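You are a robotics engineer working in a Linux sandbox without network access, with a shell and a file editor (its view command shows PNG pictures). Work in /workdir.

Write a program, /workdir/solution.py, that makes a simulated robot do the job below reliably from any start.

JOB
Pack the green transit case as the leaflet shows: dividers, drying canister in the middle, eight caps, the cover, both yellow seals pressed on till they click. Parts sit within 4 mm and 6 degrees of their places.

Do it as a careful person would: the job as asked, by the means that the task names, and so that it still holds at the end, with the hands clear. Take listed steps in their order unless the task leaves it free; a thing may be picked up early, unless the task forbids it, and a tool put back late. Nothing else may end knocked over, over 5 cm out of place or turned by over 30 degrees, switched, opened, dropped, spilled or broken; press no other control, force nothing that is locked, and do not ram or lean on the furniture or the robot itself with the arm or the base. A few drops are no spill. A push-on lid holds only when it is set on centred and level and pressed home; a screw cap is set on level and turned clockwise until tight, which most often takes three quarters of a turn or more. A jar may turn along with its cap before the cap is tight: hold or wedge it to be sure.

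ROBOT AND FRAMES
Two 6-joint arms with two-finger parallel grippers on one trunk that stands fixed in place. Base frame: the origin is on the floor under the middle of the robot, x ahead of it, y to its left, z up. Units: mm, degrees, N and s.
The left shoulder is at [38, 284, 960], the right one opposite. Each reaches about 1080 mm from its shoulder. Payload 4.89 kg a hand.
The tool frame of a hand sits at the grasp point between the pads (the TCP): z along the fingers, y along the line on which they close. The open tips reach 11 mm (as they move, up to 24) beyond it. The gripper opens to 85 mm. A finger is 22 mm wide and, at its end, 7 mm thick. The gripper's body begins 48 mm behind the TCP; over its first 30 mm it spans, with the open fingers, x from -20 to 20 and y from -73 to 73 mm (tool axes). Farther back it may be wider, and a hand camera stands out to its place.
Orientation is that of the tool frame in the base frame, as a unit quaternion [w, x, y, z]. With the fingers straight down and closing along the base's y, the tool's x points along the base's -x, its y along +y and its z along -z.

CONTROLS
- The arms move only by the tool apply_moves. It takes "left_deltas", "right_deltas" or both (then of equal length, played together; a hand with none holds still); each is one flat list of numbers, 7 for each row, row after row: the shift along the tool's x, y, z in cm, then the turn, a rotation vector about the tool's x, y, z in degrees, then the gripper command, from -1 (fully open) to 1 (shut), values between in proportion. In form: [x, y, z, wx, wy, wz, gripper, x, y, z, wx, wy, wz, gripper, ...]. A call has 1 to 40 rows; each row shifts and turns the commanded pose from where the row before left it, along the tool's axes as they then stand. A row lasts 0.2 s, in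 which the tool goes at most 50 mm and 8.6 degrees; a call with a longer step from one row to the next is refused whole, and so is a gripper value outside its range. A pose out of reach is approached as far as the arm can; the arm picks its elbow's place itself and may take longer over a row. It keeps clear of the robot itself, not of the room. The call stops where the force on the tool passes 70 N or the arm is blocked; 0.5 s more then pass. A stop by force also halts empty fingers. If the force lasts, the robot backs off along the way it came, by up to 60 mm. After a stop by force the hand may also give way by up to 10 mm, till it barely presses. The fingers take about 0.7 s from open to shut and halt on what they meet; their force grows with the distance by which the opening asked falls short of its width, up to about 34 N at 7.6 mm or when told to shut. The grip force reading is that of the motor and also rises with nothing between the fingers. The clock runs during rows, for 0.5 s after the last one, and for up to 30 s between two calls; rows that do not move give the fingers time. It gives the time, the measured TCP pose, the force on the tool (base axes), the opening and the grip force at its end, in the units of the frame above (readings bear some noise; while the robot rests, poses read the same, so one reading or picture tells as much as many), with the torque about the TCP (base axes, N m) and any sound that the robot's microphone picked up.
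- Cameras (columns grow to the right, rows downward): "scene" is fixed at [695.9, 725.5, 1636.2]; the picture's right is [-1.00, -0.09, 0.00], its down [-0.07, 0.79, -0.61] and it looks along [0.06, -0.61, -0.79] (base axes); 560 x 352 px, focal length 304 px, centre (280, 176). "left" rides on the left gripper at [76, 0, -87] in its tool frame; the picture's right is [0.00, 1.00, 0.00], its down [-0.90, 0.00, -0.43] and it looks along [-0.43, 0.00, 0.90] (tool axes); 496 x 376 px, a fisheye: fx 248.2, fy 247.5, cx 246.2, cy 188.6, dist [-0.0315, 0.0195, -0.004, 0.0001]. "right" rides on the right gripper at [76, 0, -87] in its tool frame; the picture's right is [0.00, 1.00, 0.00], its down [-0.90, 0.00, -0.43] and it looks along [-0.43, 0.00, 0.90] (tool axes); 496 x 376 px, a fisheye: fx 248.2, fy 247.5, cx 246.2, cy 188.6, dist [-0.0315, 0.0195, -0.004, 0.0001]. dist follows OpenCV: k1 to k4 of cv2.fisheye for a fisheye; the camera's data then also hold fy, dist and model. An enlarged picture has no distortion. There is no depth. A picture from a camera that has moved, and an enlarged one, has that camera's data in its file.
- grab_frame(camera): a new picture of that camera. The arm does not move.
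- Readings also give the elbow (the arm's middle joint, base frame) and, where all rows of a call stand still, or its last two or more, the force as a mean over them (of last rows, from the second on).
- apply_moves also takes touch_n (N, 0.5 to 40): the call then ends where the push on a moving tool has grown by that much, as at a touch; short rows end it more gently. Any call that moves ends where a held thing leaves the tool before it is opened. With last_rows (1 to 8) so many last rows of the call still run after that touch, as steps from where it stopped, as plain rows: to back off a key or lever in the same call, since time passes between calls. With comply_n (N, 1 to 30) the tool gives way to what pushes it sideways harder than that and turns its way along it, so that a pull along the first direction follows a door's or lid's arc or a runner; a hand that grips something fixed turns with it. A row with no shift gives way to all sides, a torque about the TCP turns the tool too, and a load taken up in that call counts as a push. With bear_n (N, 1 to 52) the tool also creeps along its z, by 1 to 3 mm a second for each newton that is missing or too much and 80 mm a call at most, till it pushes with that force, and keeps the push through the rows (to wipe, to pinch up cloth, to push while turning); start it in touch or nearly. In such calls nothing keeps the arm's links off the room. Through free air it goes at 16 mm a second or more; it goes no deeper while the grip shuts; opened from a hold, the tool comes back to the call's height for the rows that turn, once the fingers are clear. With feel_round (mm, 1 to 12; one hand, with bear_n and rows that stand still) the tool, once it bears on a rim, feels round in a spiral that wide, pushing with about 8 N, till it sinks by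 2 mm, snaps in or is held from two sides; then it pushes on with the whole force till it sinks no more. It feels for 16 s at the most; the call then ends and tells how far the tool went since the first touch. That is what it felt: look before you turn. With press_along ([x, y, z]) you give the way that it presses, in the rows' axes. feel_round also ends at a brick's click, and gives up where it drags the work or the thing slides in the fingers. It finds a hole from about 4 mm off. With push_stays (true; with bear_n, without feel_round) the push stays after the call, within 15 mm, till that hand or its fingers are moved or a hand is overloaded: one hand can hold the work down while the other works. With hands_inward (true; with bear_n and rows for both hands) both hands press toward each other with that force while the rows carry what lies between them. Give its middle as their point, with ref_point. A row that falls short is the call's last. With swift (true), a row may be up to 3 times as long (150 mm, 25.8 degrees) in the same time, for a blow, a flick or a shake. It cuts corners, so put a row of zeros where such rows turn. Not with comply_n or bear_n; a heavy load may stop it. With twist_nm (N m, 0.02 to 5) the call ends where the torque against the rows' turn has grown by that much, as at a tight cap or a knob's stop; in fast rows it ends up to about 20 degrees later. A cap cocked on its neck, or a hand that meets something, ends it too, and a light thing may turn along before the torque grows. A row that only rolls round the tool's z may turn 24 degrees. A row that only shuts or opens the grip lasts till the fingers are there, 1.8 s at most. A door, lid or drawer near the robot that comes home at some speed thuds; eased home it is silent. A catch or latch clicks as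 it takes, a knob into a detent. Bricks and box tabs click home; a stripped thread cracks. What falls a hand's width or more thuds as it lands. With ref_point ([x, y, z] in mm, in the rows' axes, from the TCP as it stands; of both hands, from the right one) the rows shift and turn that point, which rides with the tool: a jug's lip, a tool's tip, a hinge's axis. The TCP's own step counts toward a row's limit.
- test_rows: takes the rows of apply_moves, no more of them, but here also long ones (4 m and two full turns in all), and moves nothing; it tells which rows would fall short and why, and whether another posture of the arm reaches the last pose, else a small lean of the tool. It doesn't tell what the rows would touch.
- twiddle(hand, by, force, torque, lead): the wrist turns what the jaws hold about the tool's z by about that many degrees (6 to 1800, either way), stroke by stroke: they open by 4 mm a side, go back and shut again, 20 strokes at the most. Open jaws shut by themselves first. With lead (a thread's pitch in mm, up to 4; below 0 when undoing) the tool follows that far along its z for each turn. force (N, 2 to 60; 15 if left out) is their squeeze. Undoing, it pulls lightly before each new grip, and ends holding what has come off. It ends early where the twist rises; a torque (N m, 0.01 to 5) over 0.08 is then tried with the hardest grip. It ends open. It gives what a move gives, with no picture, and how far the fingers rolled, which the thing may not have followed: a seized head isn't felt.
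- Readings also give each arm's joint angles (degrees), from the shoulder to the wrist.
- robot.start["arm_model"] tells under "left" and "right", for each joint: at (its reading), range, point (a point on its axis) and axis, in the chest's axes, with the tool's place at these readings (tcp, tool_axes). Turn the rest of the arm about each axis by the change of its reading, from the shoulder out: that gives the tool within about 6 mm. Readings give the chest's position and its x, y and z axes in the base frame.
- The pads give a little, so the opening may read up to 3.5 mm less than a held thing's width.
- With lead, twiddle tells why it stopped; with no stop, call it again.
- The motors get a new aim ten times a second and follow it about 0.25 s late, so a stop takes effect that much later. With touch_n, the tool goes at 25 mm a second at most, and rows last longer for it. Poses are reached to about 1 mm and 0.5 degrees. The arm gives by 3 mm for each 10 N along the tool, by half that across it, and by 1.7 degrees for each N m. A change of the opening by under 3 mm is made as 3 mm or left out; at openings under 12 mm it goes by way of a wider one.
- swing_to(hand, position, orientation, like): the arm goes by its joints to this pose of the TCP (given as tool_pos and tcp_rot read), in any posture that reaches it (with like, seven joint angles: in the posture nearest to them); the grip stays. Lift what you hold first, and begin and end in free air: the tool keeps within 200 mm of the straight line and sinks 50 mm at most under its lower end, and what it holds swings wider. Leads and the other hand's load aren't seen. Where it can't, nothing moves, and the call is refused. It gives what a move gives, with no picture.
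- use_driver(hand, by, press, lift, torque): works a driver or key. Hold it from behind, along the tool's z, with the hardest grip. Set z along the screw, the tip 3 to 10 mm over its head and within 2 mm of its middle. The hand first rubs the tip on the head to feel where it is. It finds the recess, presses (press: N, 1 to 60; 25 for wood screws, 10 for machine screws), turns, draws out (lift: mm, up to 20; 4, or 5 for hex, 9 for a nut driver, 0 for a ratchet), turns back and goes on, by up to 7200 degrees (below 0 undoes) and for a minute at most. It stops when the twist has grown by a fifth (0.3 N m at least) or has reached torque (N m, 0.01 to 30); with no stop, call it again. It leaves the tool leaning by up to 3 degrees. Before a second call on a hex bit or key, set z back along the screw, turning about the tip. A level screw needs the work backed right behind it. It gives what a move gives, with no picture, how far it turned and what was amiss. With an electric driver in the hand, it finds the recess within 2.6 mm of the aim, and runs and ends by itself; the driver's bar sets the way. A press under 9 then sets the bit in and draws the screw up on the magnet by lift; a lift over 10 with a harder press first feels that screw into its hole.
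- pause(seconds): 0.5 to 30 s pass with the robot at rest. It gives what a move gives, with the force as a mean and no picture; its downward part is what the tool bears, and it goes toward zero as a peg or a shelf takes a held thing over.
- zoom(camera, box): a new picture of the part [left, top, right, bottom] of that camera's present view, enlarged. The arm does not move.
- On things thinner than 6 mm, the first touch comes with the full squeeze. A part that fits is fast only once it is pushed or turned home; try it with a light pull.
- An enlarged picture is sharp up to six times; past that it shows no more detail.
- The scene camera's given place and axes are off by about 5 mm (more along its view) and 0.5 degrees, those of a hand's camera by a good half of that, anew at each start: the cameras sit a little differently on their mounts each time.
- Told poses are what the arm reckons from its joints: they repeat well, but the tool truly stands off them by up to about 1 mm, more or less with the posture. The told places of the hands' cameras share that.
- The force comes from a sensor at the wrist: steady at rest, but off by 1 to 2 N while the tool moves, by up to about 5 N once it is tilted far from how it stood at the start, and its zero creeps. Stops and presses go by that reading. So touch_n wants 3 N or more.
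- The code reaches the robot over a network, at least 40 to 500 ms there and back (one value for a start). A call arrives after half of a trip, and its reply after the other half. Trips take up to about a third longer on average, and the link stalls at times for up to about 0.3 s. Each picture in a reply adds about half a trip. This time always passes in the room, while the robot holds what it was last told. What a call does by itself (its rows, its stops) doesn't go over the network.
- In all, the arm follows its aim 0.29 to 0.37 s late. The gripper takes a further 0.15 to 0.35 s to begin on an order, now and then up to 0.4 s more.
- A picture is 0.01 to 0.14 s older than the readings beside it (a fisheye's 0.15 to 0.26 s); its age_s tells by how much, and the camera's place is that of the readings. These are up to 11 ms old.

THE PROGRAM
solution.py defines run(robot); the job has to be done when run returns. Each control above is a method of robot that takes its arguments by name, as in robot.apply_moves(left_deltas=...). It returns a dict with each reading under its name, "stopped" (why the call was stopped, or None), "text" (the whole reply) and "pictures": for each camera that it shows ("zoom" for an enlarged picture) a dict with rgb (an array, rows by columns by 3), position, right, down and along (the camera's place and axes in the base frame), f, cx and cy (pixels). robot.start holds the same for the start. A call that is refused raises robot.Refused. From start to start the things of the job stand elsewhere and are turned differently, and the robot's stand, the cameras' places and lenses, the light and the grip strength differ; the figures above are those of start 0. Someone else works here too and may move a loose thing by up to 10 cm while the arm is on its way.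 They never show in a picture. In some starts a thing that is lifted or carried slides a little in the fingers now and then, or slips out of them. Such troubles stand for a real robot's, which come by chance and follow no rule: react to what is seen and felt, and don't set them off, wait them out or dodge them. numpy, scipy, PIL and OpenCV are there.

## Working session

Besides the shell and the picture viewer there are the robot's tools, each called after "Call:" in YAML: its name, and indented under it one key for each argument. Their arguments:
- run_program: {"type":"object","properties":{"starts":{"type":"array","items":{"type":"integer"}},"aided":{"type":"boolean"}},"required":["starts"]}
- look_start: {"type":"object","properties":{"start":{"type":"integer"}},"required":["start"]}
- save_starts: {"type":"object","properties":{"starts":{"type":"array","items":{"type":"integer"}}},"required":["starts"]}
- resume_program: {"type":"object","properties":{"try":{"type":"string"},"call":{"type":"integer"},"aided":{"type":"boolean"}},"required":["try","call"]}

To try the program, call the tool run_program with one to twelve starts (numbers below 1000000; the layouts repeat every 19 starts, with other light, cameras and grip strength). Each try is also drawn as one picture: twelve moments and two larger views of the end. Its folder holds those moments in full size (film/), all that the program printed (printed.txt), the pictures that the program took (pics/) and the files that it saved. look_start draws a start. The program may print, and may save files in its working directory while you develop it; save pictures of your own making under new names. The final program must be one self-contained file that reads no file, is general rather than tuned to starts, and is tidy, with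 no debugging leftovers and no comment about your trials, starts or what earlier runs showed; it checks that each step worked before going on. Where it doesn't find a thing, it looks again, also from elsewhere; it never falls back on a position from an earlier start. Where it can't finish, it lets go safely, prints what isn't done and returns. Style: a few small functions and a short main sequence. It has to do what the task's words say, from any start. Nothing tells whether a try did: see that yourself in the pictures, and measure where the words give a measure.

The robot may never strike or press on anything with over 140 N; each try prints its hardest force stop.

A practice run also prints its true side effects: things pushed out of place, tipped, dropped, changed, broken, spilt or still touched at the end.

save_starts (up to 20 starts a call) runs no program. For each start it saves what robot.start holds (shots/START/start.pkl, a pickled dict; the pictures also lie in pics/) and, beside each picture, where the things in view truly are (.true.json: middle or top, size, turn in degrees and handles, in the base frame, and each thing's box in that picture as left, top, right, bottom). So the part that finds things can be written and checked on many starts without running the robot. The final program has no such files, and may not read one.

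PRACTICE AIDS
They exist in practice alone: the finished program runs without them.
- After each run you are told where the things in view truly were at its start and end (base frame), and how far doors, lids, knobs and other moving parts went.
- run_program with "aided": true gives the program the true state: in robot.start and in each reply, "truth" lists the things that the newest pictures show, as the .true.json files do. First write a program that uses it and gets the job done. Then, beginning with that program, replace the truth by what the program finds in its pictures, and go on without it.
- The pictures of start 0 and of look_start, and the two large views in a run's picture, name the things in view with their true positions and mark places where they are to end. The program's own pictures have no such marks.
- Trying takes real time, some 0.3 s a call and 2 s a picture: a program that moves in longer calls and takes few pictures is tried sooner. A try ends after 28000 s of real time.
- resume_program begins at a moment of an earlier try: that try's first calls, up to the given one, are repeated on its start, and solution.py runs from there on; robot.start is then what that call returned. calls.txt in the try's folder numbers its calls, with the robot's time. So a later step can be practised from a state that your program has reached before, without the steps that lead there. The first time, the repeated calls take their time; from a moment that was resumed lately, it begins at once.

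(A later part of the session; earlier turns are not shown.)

Call:
run_program:
  starts: [201,202,203,204,205,206,207,208,209,210,211,212]

```text
start 201: the program ran to its end; ended at 938 s after 406 calls; force stops 0; side effects: none; picture: runs/028_start201/film.png
truly, at the start (base frame, mm): transit case middle [778.0, -142.0, 775.0], turned -94.0 degrees; brown divider middle [657.0, 75.0, 767.0], turned -90.0 degrees; brown divider middle [702.0, 75.0, 767.0], turned -90.0 degrees; white divider middle [747.0, 75.0, 767.0], turned -90.0 degrees; white divider middle [792.0, 75.0, 767.0], turned -90.0 degrees; white-banded cap middle [655.0, -210.0, 779.0], turned -25.0 degrees; white-banded cap middle [641.0, -66.0, 779.0], turned 175.0 degrees; white-banded cap middle [933.0, -14.0, 779.0], turned 113.0 degrees; white-banded cap middle [670.0, -544.0, 779.0], turned -131.0 degrees; white-banded cap middle [943.0, -331.0, 779.0], turned -70.0 degrees; white-banded cap middle [948.0, -557.0, 779.0], turned 150.0 degrees; white-banded cap middle [941.0, -89.0, 779.0], turned -112.0 degrees; white-banded cap middle [946.0, -425.0, 779.0], turned 94.0 degrees; drying canister middle [867.0, -525.0, 778.0], turned 35.0 degrees; transit case cover middle [837.0, 284.0, 770.0], turned -25.0 degrees; yellow seal middle [752.0, -443.0, 749.0], turned -116.0 degrees
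truly, at the end (base frame, mm): transit case middle [778.0, -142.0, 775.0], turned -94.0 degrees; transit case cover middle [778.0, -141.0, 824.0], turned -94.0 degrees; yellow seal middle [785.0, -49.0, 807.0], turned 0.0 degrees; yellow seal middle [772.0, -235.0, 807.0], turned -26.0 degrees; despatch tray middle [760.0, -340.0, 755.0], turned -90.0 degrees
Trying again: the cap has slipped out of the hand.
The case is packed and sealed.

start 202: the program ran to its end; ended at 848 s after 365 calls; force stops 0; side effects: none; picture: runs/028_start202/film.png
truly, at the start (base frame, mm): transit case middle [817.0, -25.0, 775.0], turned -93.0 degrees; brown divider middle [708.0, 175.0, 767.0], turned -90.0 degrees; brown divider middle [752.0, 175.0, 767.0], turned -90.0 degrees; white divider middle [797.0, 175.0, 767.0], turned -90.0 degrees; white divider middle [842.0, 175.0, 767.0], turned -90.0 degrees; white-banded cap middle [698.0, -109.0, 779.0], turned 116.0 degrees; white-banded cap middle [696.0, -413.0, 779.0], turned 101.0 degrees; white-banded cap middle [687.0, 32.0, 779.0], turned -97.0 degrees; white-banded cap middle [819.0, -409.0, 779.0], turned 65.0 degrees; white-banded cap middle [898.0, -327.0, 779.0], turned -109.0 degrees; white-banded cap middle [960.0, -17.0, 779.0], turned -82.0 degrees; white-banded cap middle [947.0, 75.0, 779.0], turned 74.0 degrees; white-banded cap middle [957.0, -354.0, 779.0], turned -83.0 degrees; drying canister middle [726.0, -520.0, 778.0], turned -12.0 degrees; transit case cover middle [778.0, 402.0, 770.0], turned -166.0 degrees; yellow seal middle [745.0, -351.0, 749.0], turned -42.0 degrees
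truly, at the end (base frame, mm): transit case middle [817.0, -25.0, 775.0], turned -93.0 degrees; transit case cover middle [818.0, -26.0, 824.0], turned 87.0 degrees; yellow seal middle [823.0, 68.0, 807.0], turned -17.0 degrees; yellow seal middle [812.0, -118.0, 807.0], turned -165.0 degrees
The case is packed and sealed.

start 203: the program ran to its end; ended at 838 s after 363 calls; force stops 0; side effects: none; picture: runs/028_start203/film.png
truly, at the start (base frame, mm): transit case middle [811.0, -5.0, 775.0], turned -168.0 degrees; brown divider middle [658.0, 175.0, 767.0], turned -90.0 degrees; brown divider middle [703.0, 175.0, 767.0], turned -90.0 degrees; white divider middle [748.0, 175.0, 767.0], turned -90.0 degrees; white divider middle [793.0, 175.0, 767.0], turned -90.0 degrees; white-banded cap middle [651.0, -78.0, 779.0], turned 60.0 degrees; white-banded cap middle [608.0, -208.0, 779.0], turned 110.0 degrees; white-banded cap middle [937.0, -227.0, 779.0], turned 17.0 degrees; white-banded cap middle [932.0, -405.0, 779.0], turned -122.0 degrees; white-banded cap middle [832.0, -437.0, 779.0], turned -162.0 degrees; white-banded cap middle [792.0, -272.0, 785.0], turned -90.0 degrees; white-banded cap middle [906.0, -139.0, 779.0], turned 149.0 degrees; white-banded cap middle [945.0, -319.0, 779.0], turned -176.0 degrees; drying canister middle [661.0, -430.0, 778.0], turned 26.0 degrees; transit case cover middle [794.0, 333.0, 770.0], turned 3.0 degrees; yellow seal middle [753.0, -434.0, 749.0], turned 167.0 degrees
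truly, at the end (base frame, mm): transit case middle [811.0, -5.0, 775.0], turned -168.0 degrees; transit case cover middle [812.0, -6.0, 824.0], turned 13.0 degrees; yellow seal middle [720.0, -25.0, 807.0], turned -166.0 degrees; yellow seal middle [902.0, 15.0, 807.0], turned 166.0 degrees
The case is packed and sealed.

start 204: the program ran to its end; ended at 762 s after 363 calls; force stops 0; side effects: none; picture: runs/028_start204/film.png
truly, at the start (base frame, mm): transit case middle [795.0, -102.0, 775.0], turned -14.0 degrees; brown divider middle [708.0, 125.0, 767.0], turned -90.0 degrees; brown divider middle [752.0, 125.0, 767.0], turned -90.0 degrees; white divider middle [797.0, 125.0, 767.0], turned -90.0 degrees; white divider middle [842.0, 125.0, 767.0], turned -90.0 degrees; white-banded cap middle [654.0, -261.0, 779.0], turned 85.0 degrees; white-banded cap middle [680.0, -469.0, 779.0], turned -126.0 degrees; white-banded cap middle [812.0, -413.0, 779.0], turned -134.0 degrees; white-banded cap middle [1032.0, -425.0, 779.0], turned 41.0 degrees; white-banded cap middle [842.0, -258.0, 785.0], turned -90.0 degrees; white-banded cap middle [936.0, -417.0, 779.0], turned 12.0 degrees; white-banded cap middle [1002.0, -256.0, 779.0], turned 163.0 degrees; white-banded cap middle [1042.0, -347.0, 779.0], turned 155.0 degrees; drying canister middle [758.0, -510.0, 778.0], turned 68.0 degrees; transit case cover middle [799.0, 324.0, 770.0], turned 163.0 degrees; yellow seal middle [872.0, -416.0, 749.0], turned 26.0 degrees
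truly, at the end (base frame, mm): transit case middle [795.0, -102.0, 775.0], turned -14.0 degrees; transit case cover middle [795.0, -101.0, 824.0], turned 166.0 degrees; yellow seal middle [705.0, -79.0, 807.0], turned 12.0 degrees; yellow seal middle [885.0, -125.0, 807.0], turned -169.0 degrees
truly, parts that move: stapler arm turns from 0 (shut) to 9 (open) degrees: -0 at the start, -0 to -0 on the way, -0 at the end
The case is packed and sealed.

start 205: the program ran to its end; ended at 814 s after 375 calls; force stops 0; side effects: none; picture: runs/028_start205/film.png
truly, at the start (base frame, mm): transit case middle [894.0, -30.0, 775.0], turned 105.0 degrees; brown divider middle [707.0, 175.0, 767.0], turned -90.0 degrees; brown divider middle [752.0, 175.0, 767.0], turned -90.0 degrees; white divider middle [797.0, 175.0, 767.0], turned -90.0 degrees; white divider middle [842.0, 175.0, 767.0], turned -90.0 degrees; white-banded cap middle [758.0, -75.0, 779.0], turned 134.0 degrees; white-banded cap middle [702.0, 41.0, 779.0], turned 173.0 degrees; white-banded cap middle [678.0, -26.0, 779.0], turned -50.0 degrees; white-banded cap middle [731.0, -440.0, 779.0], turned 8.0 degrees; white-banded cap middle [825.0, -207.0, 785.0], turned -89.0 degrees; white-banded cap middle [989.0, -437.0, 779.0], turned 140.0 degrees; white-banded cap middle [1016.0, -286.0, 779.0], turned 154.0 degrees; white-banded cap middle [890.0, -268.0, 785.0], turned -89.0 degrees; drying canister middle [760.0, -352.0, 778.0], turned 30.0 degrees; transit case cover middle [894.0, 381.0, 770.0], turned -159.0 degrees; yellow seal middle [922.0, -398.0, 749.0], turned 175.0 degrees
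truly, at the end (base frame, mm): transit case middle [894.0, -30.0, 775.0], turned 105.0 degrees; transit case cover middle [893.0, -31.0, 824.0], turned 104.0 degrees; yellow seal middle [917.0, -120.0, 807.0], turned -79.0 degrees; yellow seal middle [870.0, 60.0, 807.0], turned -87.0 degrees
The case is packed and sealed.

start 206: the program ran to its end; ended at 949 s after 396 calls; force stops 0; side effects: none; picture: runs/028_start206/film.png
truly, at the start (base frame, mm): transit case middle [835.0, -30.0, 775.0], turned -90.0 degrees; brown divider middle [708.0, 175.0, 767.0], turned -90.0 degrees; brown divider middle [752.0, 175.0, 767.0], turned -90.0 degrees; white divider middle [797.0, 175.0, 767.0], turned -90.0 degrees; white divider middle [842.0, 175.0, 767.0], turned -90.0 degrees; white-banded cap middle [701.0, 7.0, 779.0], turned -46.0 degrees; white-banded cap middle [690.0, -152.0, 779.0], turned -73.0 degrees; white-banded cap middle [689.0, -65.0, 779.0], turned 88.0 degrees; white-banded cap middle [991.0, -133.0, 779.0], turned 48.0 degrees; white-banded cap middle [818.0, -208.0, 785.0], turned -89.0 degrees; white-banded cap middle [819.0, -271.0, 785.0], turned -89.0 degrees; white-banded cap middle [1023.0, 8.0, 779.0], turned 168.0 degrees; white-banded cap middle [1056.0, -336.0, 779.0], turned -1.0 degrees; drying canister middle [885.0, -354.0, 778.0], turned -159.0 degrees; transit case cover middle [926.0, 371.0, 770.0], turned 18.0 degrees; yellow seal middle [739.0, -391.0, 749.0], turned -103.0 degrees
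truly, at the end (base frame, mm): transit case middle [835.0, -30.0, 775.0], turned -90.0 degrees; transit case cover middle [835.0, -31.0, 824.0], turned -90.0 degrees; yellow seal middle [835.0, -123.0, 807.0], turned 159.0 degrees; yellow seal middle [835.0, 63.0, 807.0], turned 60.0 degrees
Trying again: the seal is not where it was.
The case is packed and sealed.

start 207: the program ran to its end; ended at 988 s after 395 calls; force stops 0; side effects: none; picture: runs/028_start207/film.png
truly, at the start (base frame, mm): transit case middle [790.0, -47.0, 775.0], turned 10.0 degrees; brown divider middle [658.0, 125.0, 767.0], turned -90.0 degrees; brown divider middle [703.0, 125.0, 767.0], turned -90.0 degrees; white divider middle [748.0, 125.0, 767.0], turned -90.0 degrees; white divider middle [792.0, 125.0, 767.0], turned -90.0 degrees; white-banded cap middle [608.0, -291.0, 779.0], turned -133.0 degrees; white-banded cap middle [732.0, -498.0, 779.0], turned 73.0 degrees; white-banded cap middle [682.0, -400.0, 779.0], turned -44.0 degrees; white-banded cap middle [973.0, -405.0, 779.0], turned 31.0 degrees; white-banded cap middle [929.0, -176.0, 779.0], turned -97.0 degrees; white-banded cap middle [840.0, -450.0, 779.0], turned -131.0 degrees; white-banded cap middle [939.0, -256.0, 779.0], turned 82.0 degrees; white-banded cap middle [855.0, -322.0, 785.0], turned -90.0 degrees; drying canister middle [731.0, -182.0, 778.0], turned 48.0 degrees; transit case cover middle [881.0, 369.0, 770.0], turned 53.0 degrees; yellow seal middle [832.0, -184.0, 749.0], turned -21.0 degrees
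truly, at the end (base frame, mm): transit case middle [790.0, -47.0, 775.0], turned 10.0 degrees; transit case cover middle [791.0, -47.0, 824.0], turned 10.0 degrees; yellow seal middle [699.0, -64.0, 807.0], turned 33.0 degrees; despatch tray middle [760.0, -290.0, 755.0], turned -90.0 degrees
Trying again: the cap has slipped out of the hand.
The case is packed and sealed.

start 208: the program ran to its end; ended at 893 s after 363 calls; force stops 0; side effects: none; picture: runs/028_start208/film.png
truly, at the start (base frame, mm): transit case middle [836.0, -32.0, 775.0], turned -94.0 degrees; brown divider middle [707.0, 175.0, 767.0], turned -90.0 degrees; brown divider middle [752.0, 175.0, 767.0], turned -90.0 degrees; white divider middle [797.0, 175.0, 767.0], turned -90.0 degrees; white divider middle [842.0, 175.0, 767.0], turned -90.0 degrees; white-banded cap middle [686.0, -134.0, 779.0], turned 23.0 degrees; white-banded cap middle [695.0, 14.0, 779.0], turned -153.0 degrees; white-banded cap middle [758.0, -243.0, 785.0], turned -89.0 degrees; white-banded cap middle [711.0, -496.0, 779.0], turned -47.0 degrees; white-banded cap middle [980.0, 10.0, 779.0], turned -153.0 degrees; white-banded cap middle [955.0, -132.0, 779.0], turned -21.0 degrees; white-banded cap middle [975.0, -351.0, 779.0], turned -2.0 degrees; white-banded cap middle [885.0, -303.0, 785.0], turned -89.0 degrees; drying canister middle [969.0, -421.0, 778.0], turned 164.0 degrees; transit case cover middle [889.0, 393.0, 770.0], turned -136.0 degrees; yellow seal middle [828.0, -398.0, 749.0], turned 41.0 degrees
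truly, at the end (base frame, mm): transit case middle [836.0, -32.0, 775.0], turned -94.0 degrees; transit case cover middle [837.0, -33.0, 824.0], turned -94.0 degrees; yellow seal middle [842.0, 60.0, 807.0], turned 143.0 degrees; yellow seal middle [830.0, -125.0, 807.0], turned 57.0 degrees
The case is packed and sealed.

start 209: the program ran to its end; ended at 731 s after 366 calls; force stops 0; side effects: none; picture: runs/028_start209/film.png
truly, at the start (base frame, mm): transit case middle [791.0, -23.0, 775.0], turned 77.0 degrees; brown divider middle [658.0, 175.0, 767.0], turned -90.0 degrees; brown divider middle [703.0, 175.0, 767.0], turned -90.0 degrees; white divider middle [748.0, 175.0, 767.0], turned -90.0 degrees; white divider middle [793.0, 175.0, 767.0], turned -90.0 degrees; white-banded cap middle [659.0, -20.0, 779.0], turned 171.0 degrees; white-banded cap middle [631.0, -134.0, 779.0], turned -77.0 degrees; white-banded cap middle [892.0, -448.0, 779.0], turned -19.0 degrees; white-banded cap middle [649.0, -472.0, 779.0], turned 95.0 degrees; white-banded cap middle [846.0, -362.0, 779.0], turned -23.0 degrees; white-banded cap middle [792.0, -272.0, 785.0], turned -90.0 degrees; white-banded cap middle [1006.0, -311.0, 779.0], turned 44.0 degrees; white-banded cap middle [925.0, -245.0, 779.0], turned -126.0 degrees; drying canister middle [659.0, -357.0, 778.0], turned 6.0 degrees; transit case cover middle [735.0, 427.0, 770.0], turned 106.0 degrees; yellow seal middle [915.0, -134.0, 749.0], turned -173.0 degrees
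truly, at the end (base frame, mm): transit case middle [791.0, -23.0, 775.0], turned 77.0 degrees; transit case cover middle [791.0, -23.0, 824.0], turned -103.0 degrees; yellow seal middle [813.0, 67.0, 807.0], turned -115.0 degrees; yellow seal middle [769.0, -113.0, 807.0], turned -16.0 degrees
The case is packed and sealed.

start 210: the program ran to its end; ended at 1407 s after 549 calls; force stops 0; side effects: tc cap2 on the floor; picture: runs/028_start210/film.png
truly, at the start (base frame, mm): transit case middle [770.0, -30.0, 775.0], turned -102.0 degrees; brown divider middle [657.0, 175.0, 767.0], turned -90.0 degrees; brown divider middle [702.0, 175.0, 767.0], turned -90.0 degrees; white divider middle [747.0, 175.0, 767.0], turned -90.0 degrees; white divider middle [792.0, 175.0, 767.0], turned -90.0 degrees; white-banded cap middle [665.0, -208.0, 785.0], turned -90.0 degrees; white-banded cap middle [606.0, -186.0, 779.0], turned -77.0 degrees; white-banded cap middle [632.0, -56.0, 779.0], turned -39.0 degrees; white-banded cap middle [748.0, -488.0, 779.0], turned -43.0 degrees; white-banded cap middle [997.0, -291.0, 779.0], turned -80.0 degrees; white-banded cap middle [791.0, -271.0, 785.0], turned -90.0 degrees; white-banded cap middle [905.0, -19.0, 779.0], turned 173.0 degrees; white-banded cap middle [906.0, -121.0, 779.0], turned 113.0 degrees; drying canister middle [669.0, -409.0, 778.0], turned -165.0 degrees; transit case cover middle [866.0, 386.0, 770.0], turned 57.0 degrees; yellow seal middle [832.0, -402.0, 749.0], turned 4.0 degrees
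truly, at the end (base frame, mm): transit case middle [770.0, -30.0, 775.0], turned -102.0 degrees; brown divider middle [792.0, -35.0, 769.0], turned -102.0 degrees; brown divider middle [748.0, -26.0, 769.0], turned -102.0 degrees; white divider middle [765.0, -53.0, 769.0], turned -12.0 degrees; white divider middle [774.0, -9.0, 769.0], turned -11.0 degrees; white-banded cap middle [824.0, 4.0, 785.0], turned -42.0 degrees; white-banded cap middle [727.0, -20.0, 785.0], turned -119.0 degrees; white-banded cap middle [258.0, -3.0, 18.0], turned -170.0 degrees; white-banded cap middle [762.0, -74.0, 785.0], turned 50.0 degrees; white-banded cap middle [717.0, -63.0, 785.0], turned -59.0 degrees; white-banded cap middle [815.0, -39.0, 785.0], turned -158.0 degrees; white-banded cap middle [737.0, 24.0, 785.0], turned -180.0 degrees; white-banded cap middle [780.0, 15.0, 785.0], turned 115.0 degrees; drying canister middle [769.0, -30.0, 784.0], turned -131.0 degrees; transit case cover middle [866.0, 386.0, 770.0], turned 57.0 degrees; yellow seal middle [832.0, -402.0, 749.0], turned 4.0 degrees
Trying again: the cap has slipped out of the hand.
Trying again: no cap is to be seen.
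Trying again: no cap is to be seen.
Trying again: no cap is to be seen.
Trying again: no cap is to be seen.
Trying again: no cap is to be seen.
Trying again: no cap is to be seen.
Trying again: no cap is to be seen.
Trying again: no cap is to be seen.
Not packed: cap, cover, seal, seal

start 211: the program ran to its end; ended at 936 s after 370 calls; force stops 0; side effects: none; picture: runs/028_start211/film.png
truly, at the start (base frame, mm): transit case middle [856.0, -99.0, 775.0], turned -92.0 degrees; brown divider middle [707.0, 125.0, 767.0], turned -90.0 degrees; brown divider middle [752.0, 125.0, 767.0], turned -90.0 degrees; white divider middle [797.0, 125.0, 767.0], turned -90.0 degrees; white divider middle [842.0, 125.0, 767.0], turned -90.0 degrees; white-banded cap middle [646.0, -283.0, 779.0], turned -32.0 degrees; white-banded cap middle [723.0, -85.0, 779.0], turned 36.0 degrees; white-banded cap middle [852.0, -476.0, 779.0], turned 81.0 degrees; white-banded cap middle [719.0, -509.0, 779.0], turned 112.0 degrees; white-banded cap middle [740.0, -402.0, 779.0], turned -17.0 degrees; white-banded cap middle [994.0, -429.0, 779.0], turned -178.0 degrees; white-banded cap middle [1015.0, -18.0, 779.0], turned -113.0 degrees; white-banded cap middle [907.0, -260.0, 785.0], turned -174.0 degrees; drying canister middle [1017.0, -219.0, 778.0], turned 149.0 degrees; transit case cover middle [844.0, 354.0, 770.0], turned -60.0 degrees; yellow seal middle [911.0, -418.0, 749.0], turned -10.0 degrees
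truly, at the end (base frame, mm): transit case middle [857.0, -99.0, 775.0], turned -92.0 degrees; transit case cover middle [857.0, -99.0, 824.0], turned -92.0 degrees; yellow seal middle [854.0, -192.0, 807.0], turned 96.0 degrees; yellow seal middle [860.0, -6.0, 807.0], turned 97.0 degrees
The case is packed and sealed.

start 212: the program ran to its end; ended at 1000 s after 425 calls; force stops 0; side effects: none; picture: runs/028_start212/film.png
truly, at the start (base frame, mm): transit case middle [756.0, -79.0, 775.0], turned -79.0 degrees; brown divider middle [658.0, 125.0, 767.0], turned -90.0 degrees; brown divider middle [703.0, 125.0, 767.0], turned -90.0 degrees; white divider middle [748.0, 125.0, 767.0], turned -90.0 degrees; white divider middle [793.0, 125.0, 767.0], turned -90.0 degrees; white-banded cap middle [626.0, -38.0, 779.0], turned 129.0 degrees; white-banded cap middle [612.0, -117.0, 779.0], turned 171.0 degrees; white-banded cap middle [759.0, -427.0, 779.0], turned -128.0 degrees; white-banded cap middle [643.0, -431.0, 779.0], turned 49.0 degrees; white-banded cap middle [928.0, -47.0, 779.0], turned 131.0 degrees; white-banded cap middle [867.0, -429.0, 779.0], turned -83.0 degrees; white-banded cap middle [942.0, -167.0, 779.0], turned 55.0 degrees; white-banded cap middle [855.0, -322.0, 785.0], turned -90.0 degrees; drying canister middle [780.0, -562.0, 778.0], turned -36.0 degrees; transit case cover middle [756.0, 349.0, 770.0], turned 44.0 degrees; yellow seal middle [760.0, -502.0, 749.0], turned -57.0 degrees
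truly, at the end (base frame, mm): transit case middle [756.0, -79.0, 775.0], turned -79.0 degrees; transit case cover middle [756.0, -79.0, 824.0], turned -79.0 degrees; yellow seal middle [773.0, -170.0, 807.0], turned -120.0 degrees; yellow seal middle [738.0, 13.0, 807.0], turned -59.0 degrees; despatch tray middle [760.0, -290.0, 755.0], turned -90.0 degrees
Trying again: the cover is not where it was.
Trying again: the cover has slipped out of the hand.
The case is packed and sealed.
```

View /workdir/runs/028_start210/film.png

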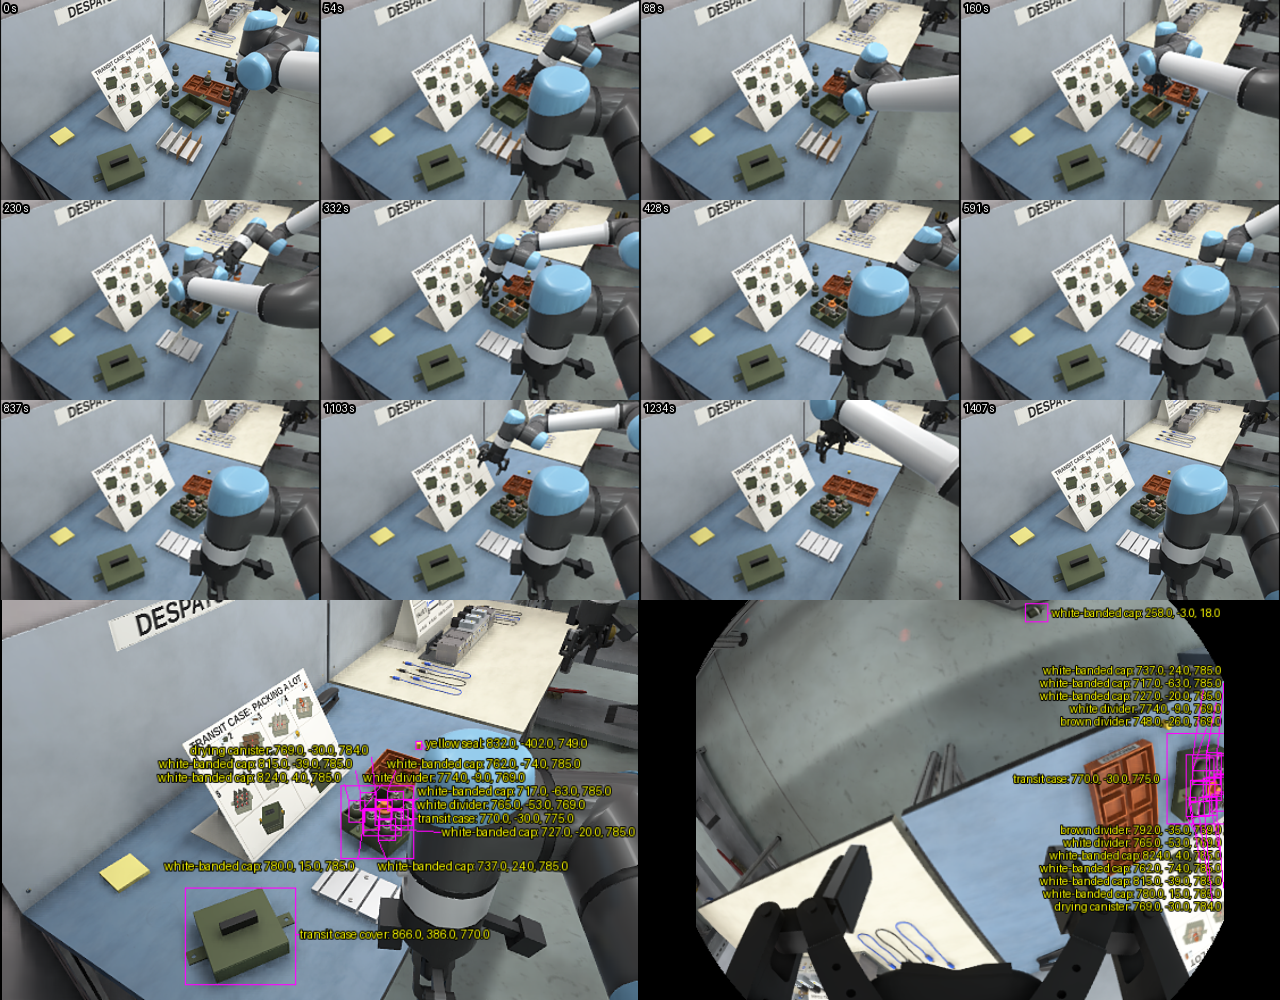

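View /workdir/runs/028_start207/film.png

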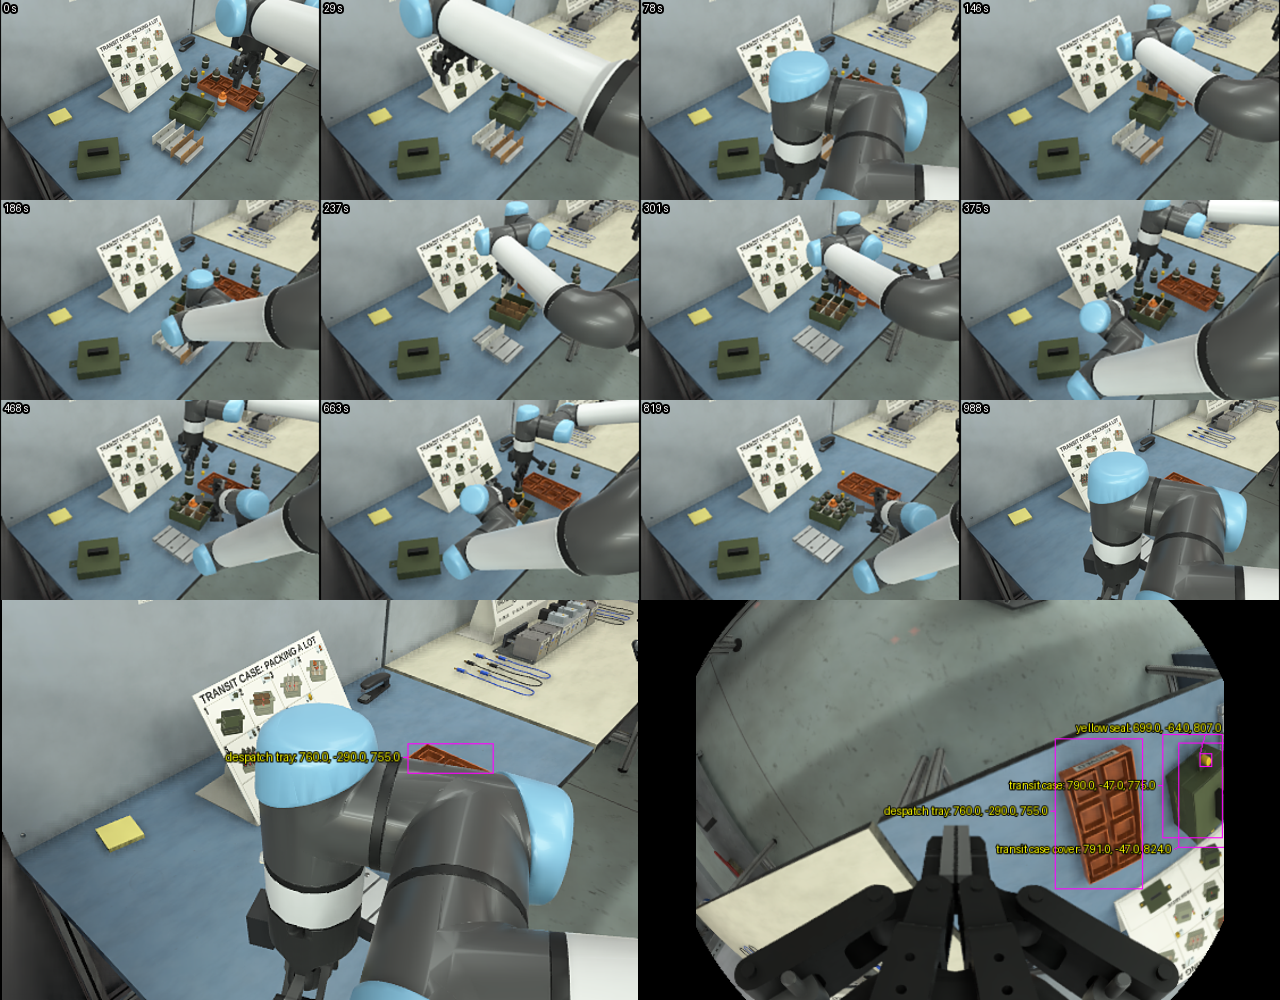

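```bash
cd /workdir/runs/028_start207 && ls && ls pics | tail -24 && cat pics/$(ls pics | grep json | tail -1) && tail -32 calls.txt
```

```text
calls.txt
film
film.png
pics
printed.txt
solution.py
397_right.json
397_right.png
402_right.json
402_right.png
403_left.json
403_left.png
405_right.json
405_right.png
406_left.json
406_left.png
418_right.json
418_right.png
420_right.json
420_right.png
422_right.json
422_right.png
427_right.json
427_right.png
428_left.json
428_left.png
430_right.json
430_right.png
431_left.json
431_left.png
{"position": [483.7, 33.3, 1011.0], "right": [-0.7117, -0.1268, -0.6909], "down": [-0.0378, 0.989, -0.1425], "along": [0.7014, -0.0753, -0.7087], "f": 248.2, "cx": 246.2, "cy": 188.6, "fy": 247.5, "dist": [-0.0315, 0.0195, -0.004, 0.0001], "model": "fisheye", "age_s": 0.201}364 908.7 s apply_moves
365 910.9 s apply_moves
366 912.8 s apply_moves
367 918.5 s apply_moves
368 922.6 s apply_moves
369 924.4 s apply_moves
370 928.7 s apply_moves
371 931.9 s apply_moves
372 932.3 s grab_frame
373 937.6 s apply_moves
374 938.0 s grab_frame
375 940.9 s apply_moves
376 941.3 s grab_frame
377 943.4 s apply_moves
378 947.5 s apply_moves
379 951.9 s apply_moves
380 952.3 s test_rows
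381 952.7 s grab_frame
382 953.4 s grab_frame
383 955.3 s apply_moves
384 955.7 s grab_frame
385 956.3 s grab_frame
386 959.6 s apply_moves
387 962.7 s apply_moves
388 964.4 s apply_moves
389 966.6 s apply_moves
390 968.2 s apply_moves
391 973.8 s apply_moves
392 977.8 s apply_moves
393 979.8 s apply_moves
394 983.9 s apply_moves
395 987.9 s apply_moves
```

```bash
cd /workdir; wc -l solution.py; md5sum solution.py; ls runs | tail -20; ls runs/028_start207; ls runs/028_start207/pics | tail -20; cat runs/028_start207/printed.txt | tail -30
```

```text
1166 solution.py
0d576cce0c97b767bf36070792819459  solution.py
025_start121
025_start122
025_start123
026_start117
027_start124
027_start126
027_start127
027_start128
028_start201
028_start202
028_start203
028_start204
028_start205
028_start206
028_start207
028_start208
028_start209
028_start210
028_start211
028_start212
calls.txt
film
film.png
pics
printed.txt
solution.py
403_left.json
403_left.png
405_right.json
405_right.png
406_left.json
406_left.png
418_right.json
418_right.png
420_right.json
420_right.png
422_right.json
422_right.png
427_right.json
427_right.png
428_left.json
428_left.png
430_right.json
430_right.png
431_left.json
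431_left.png
Trying again: the cap has slipped out of the hand.
The case is packed and sealed.
```

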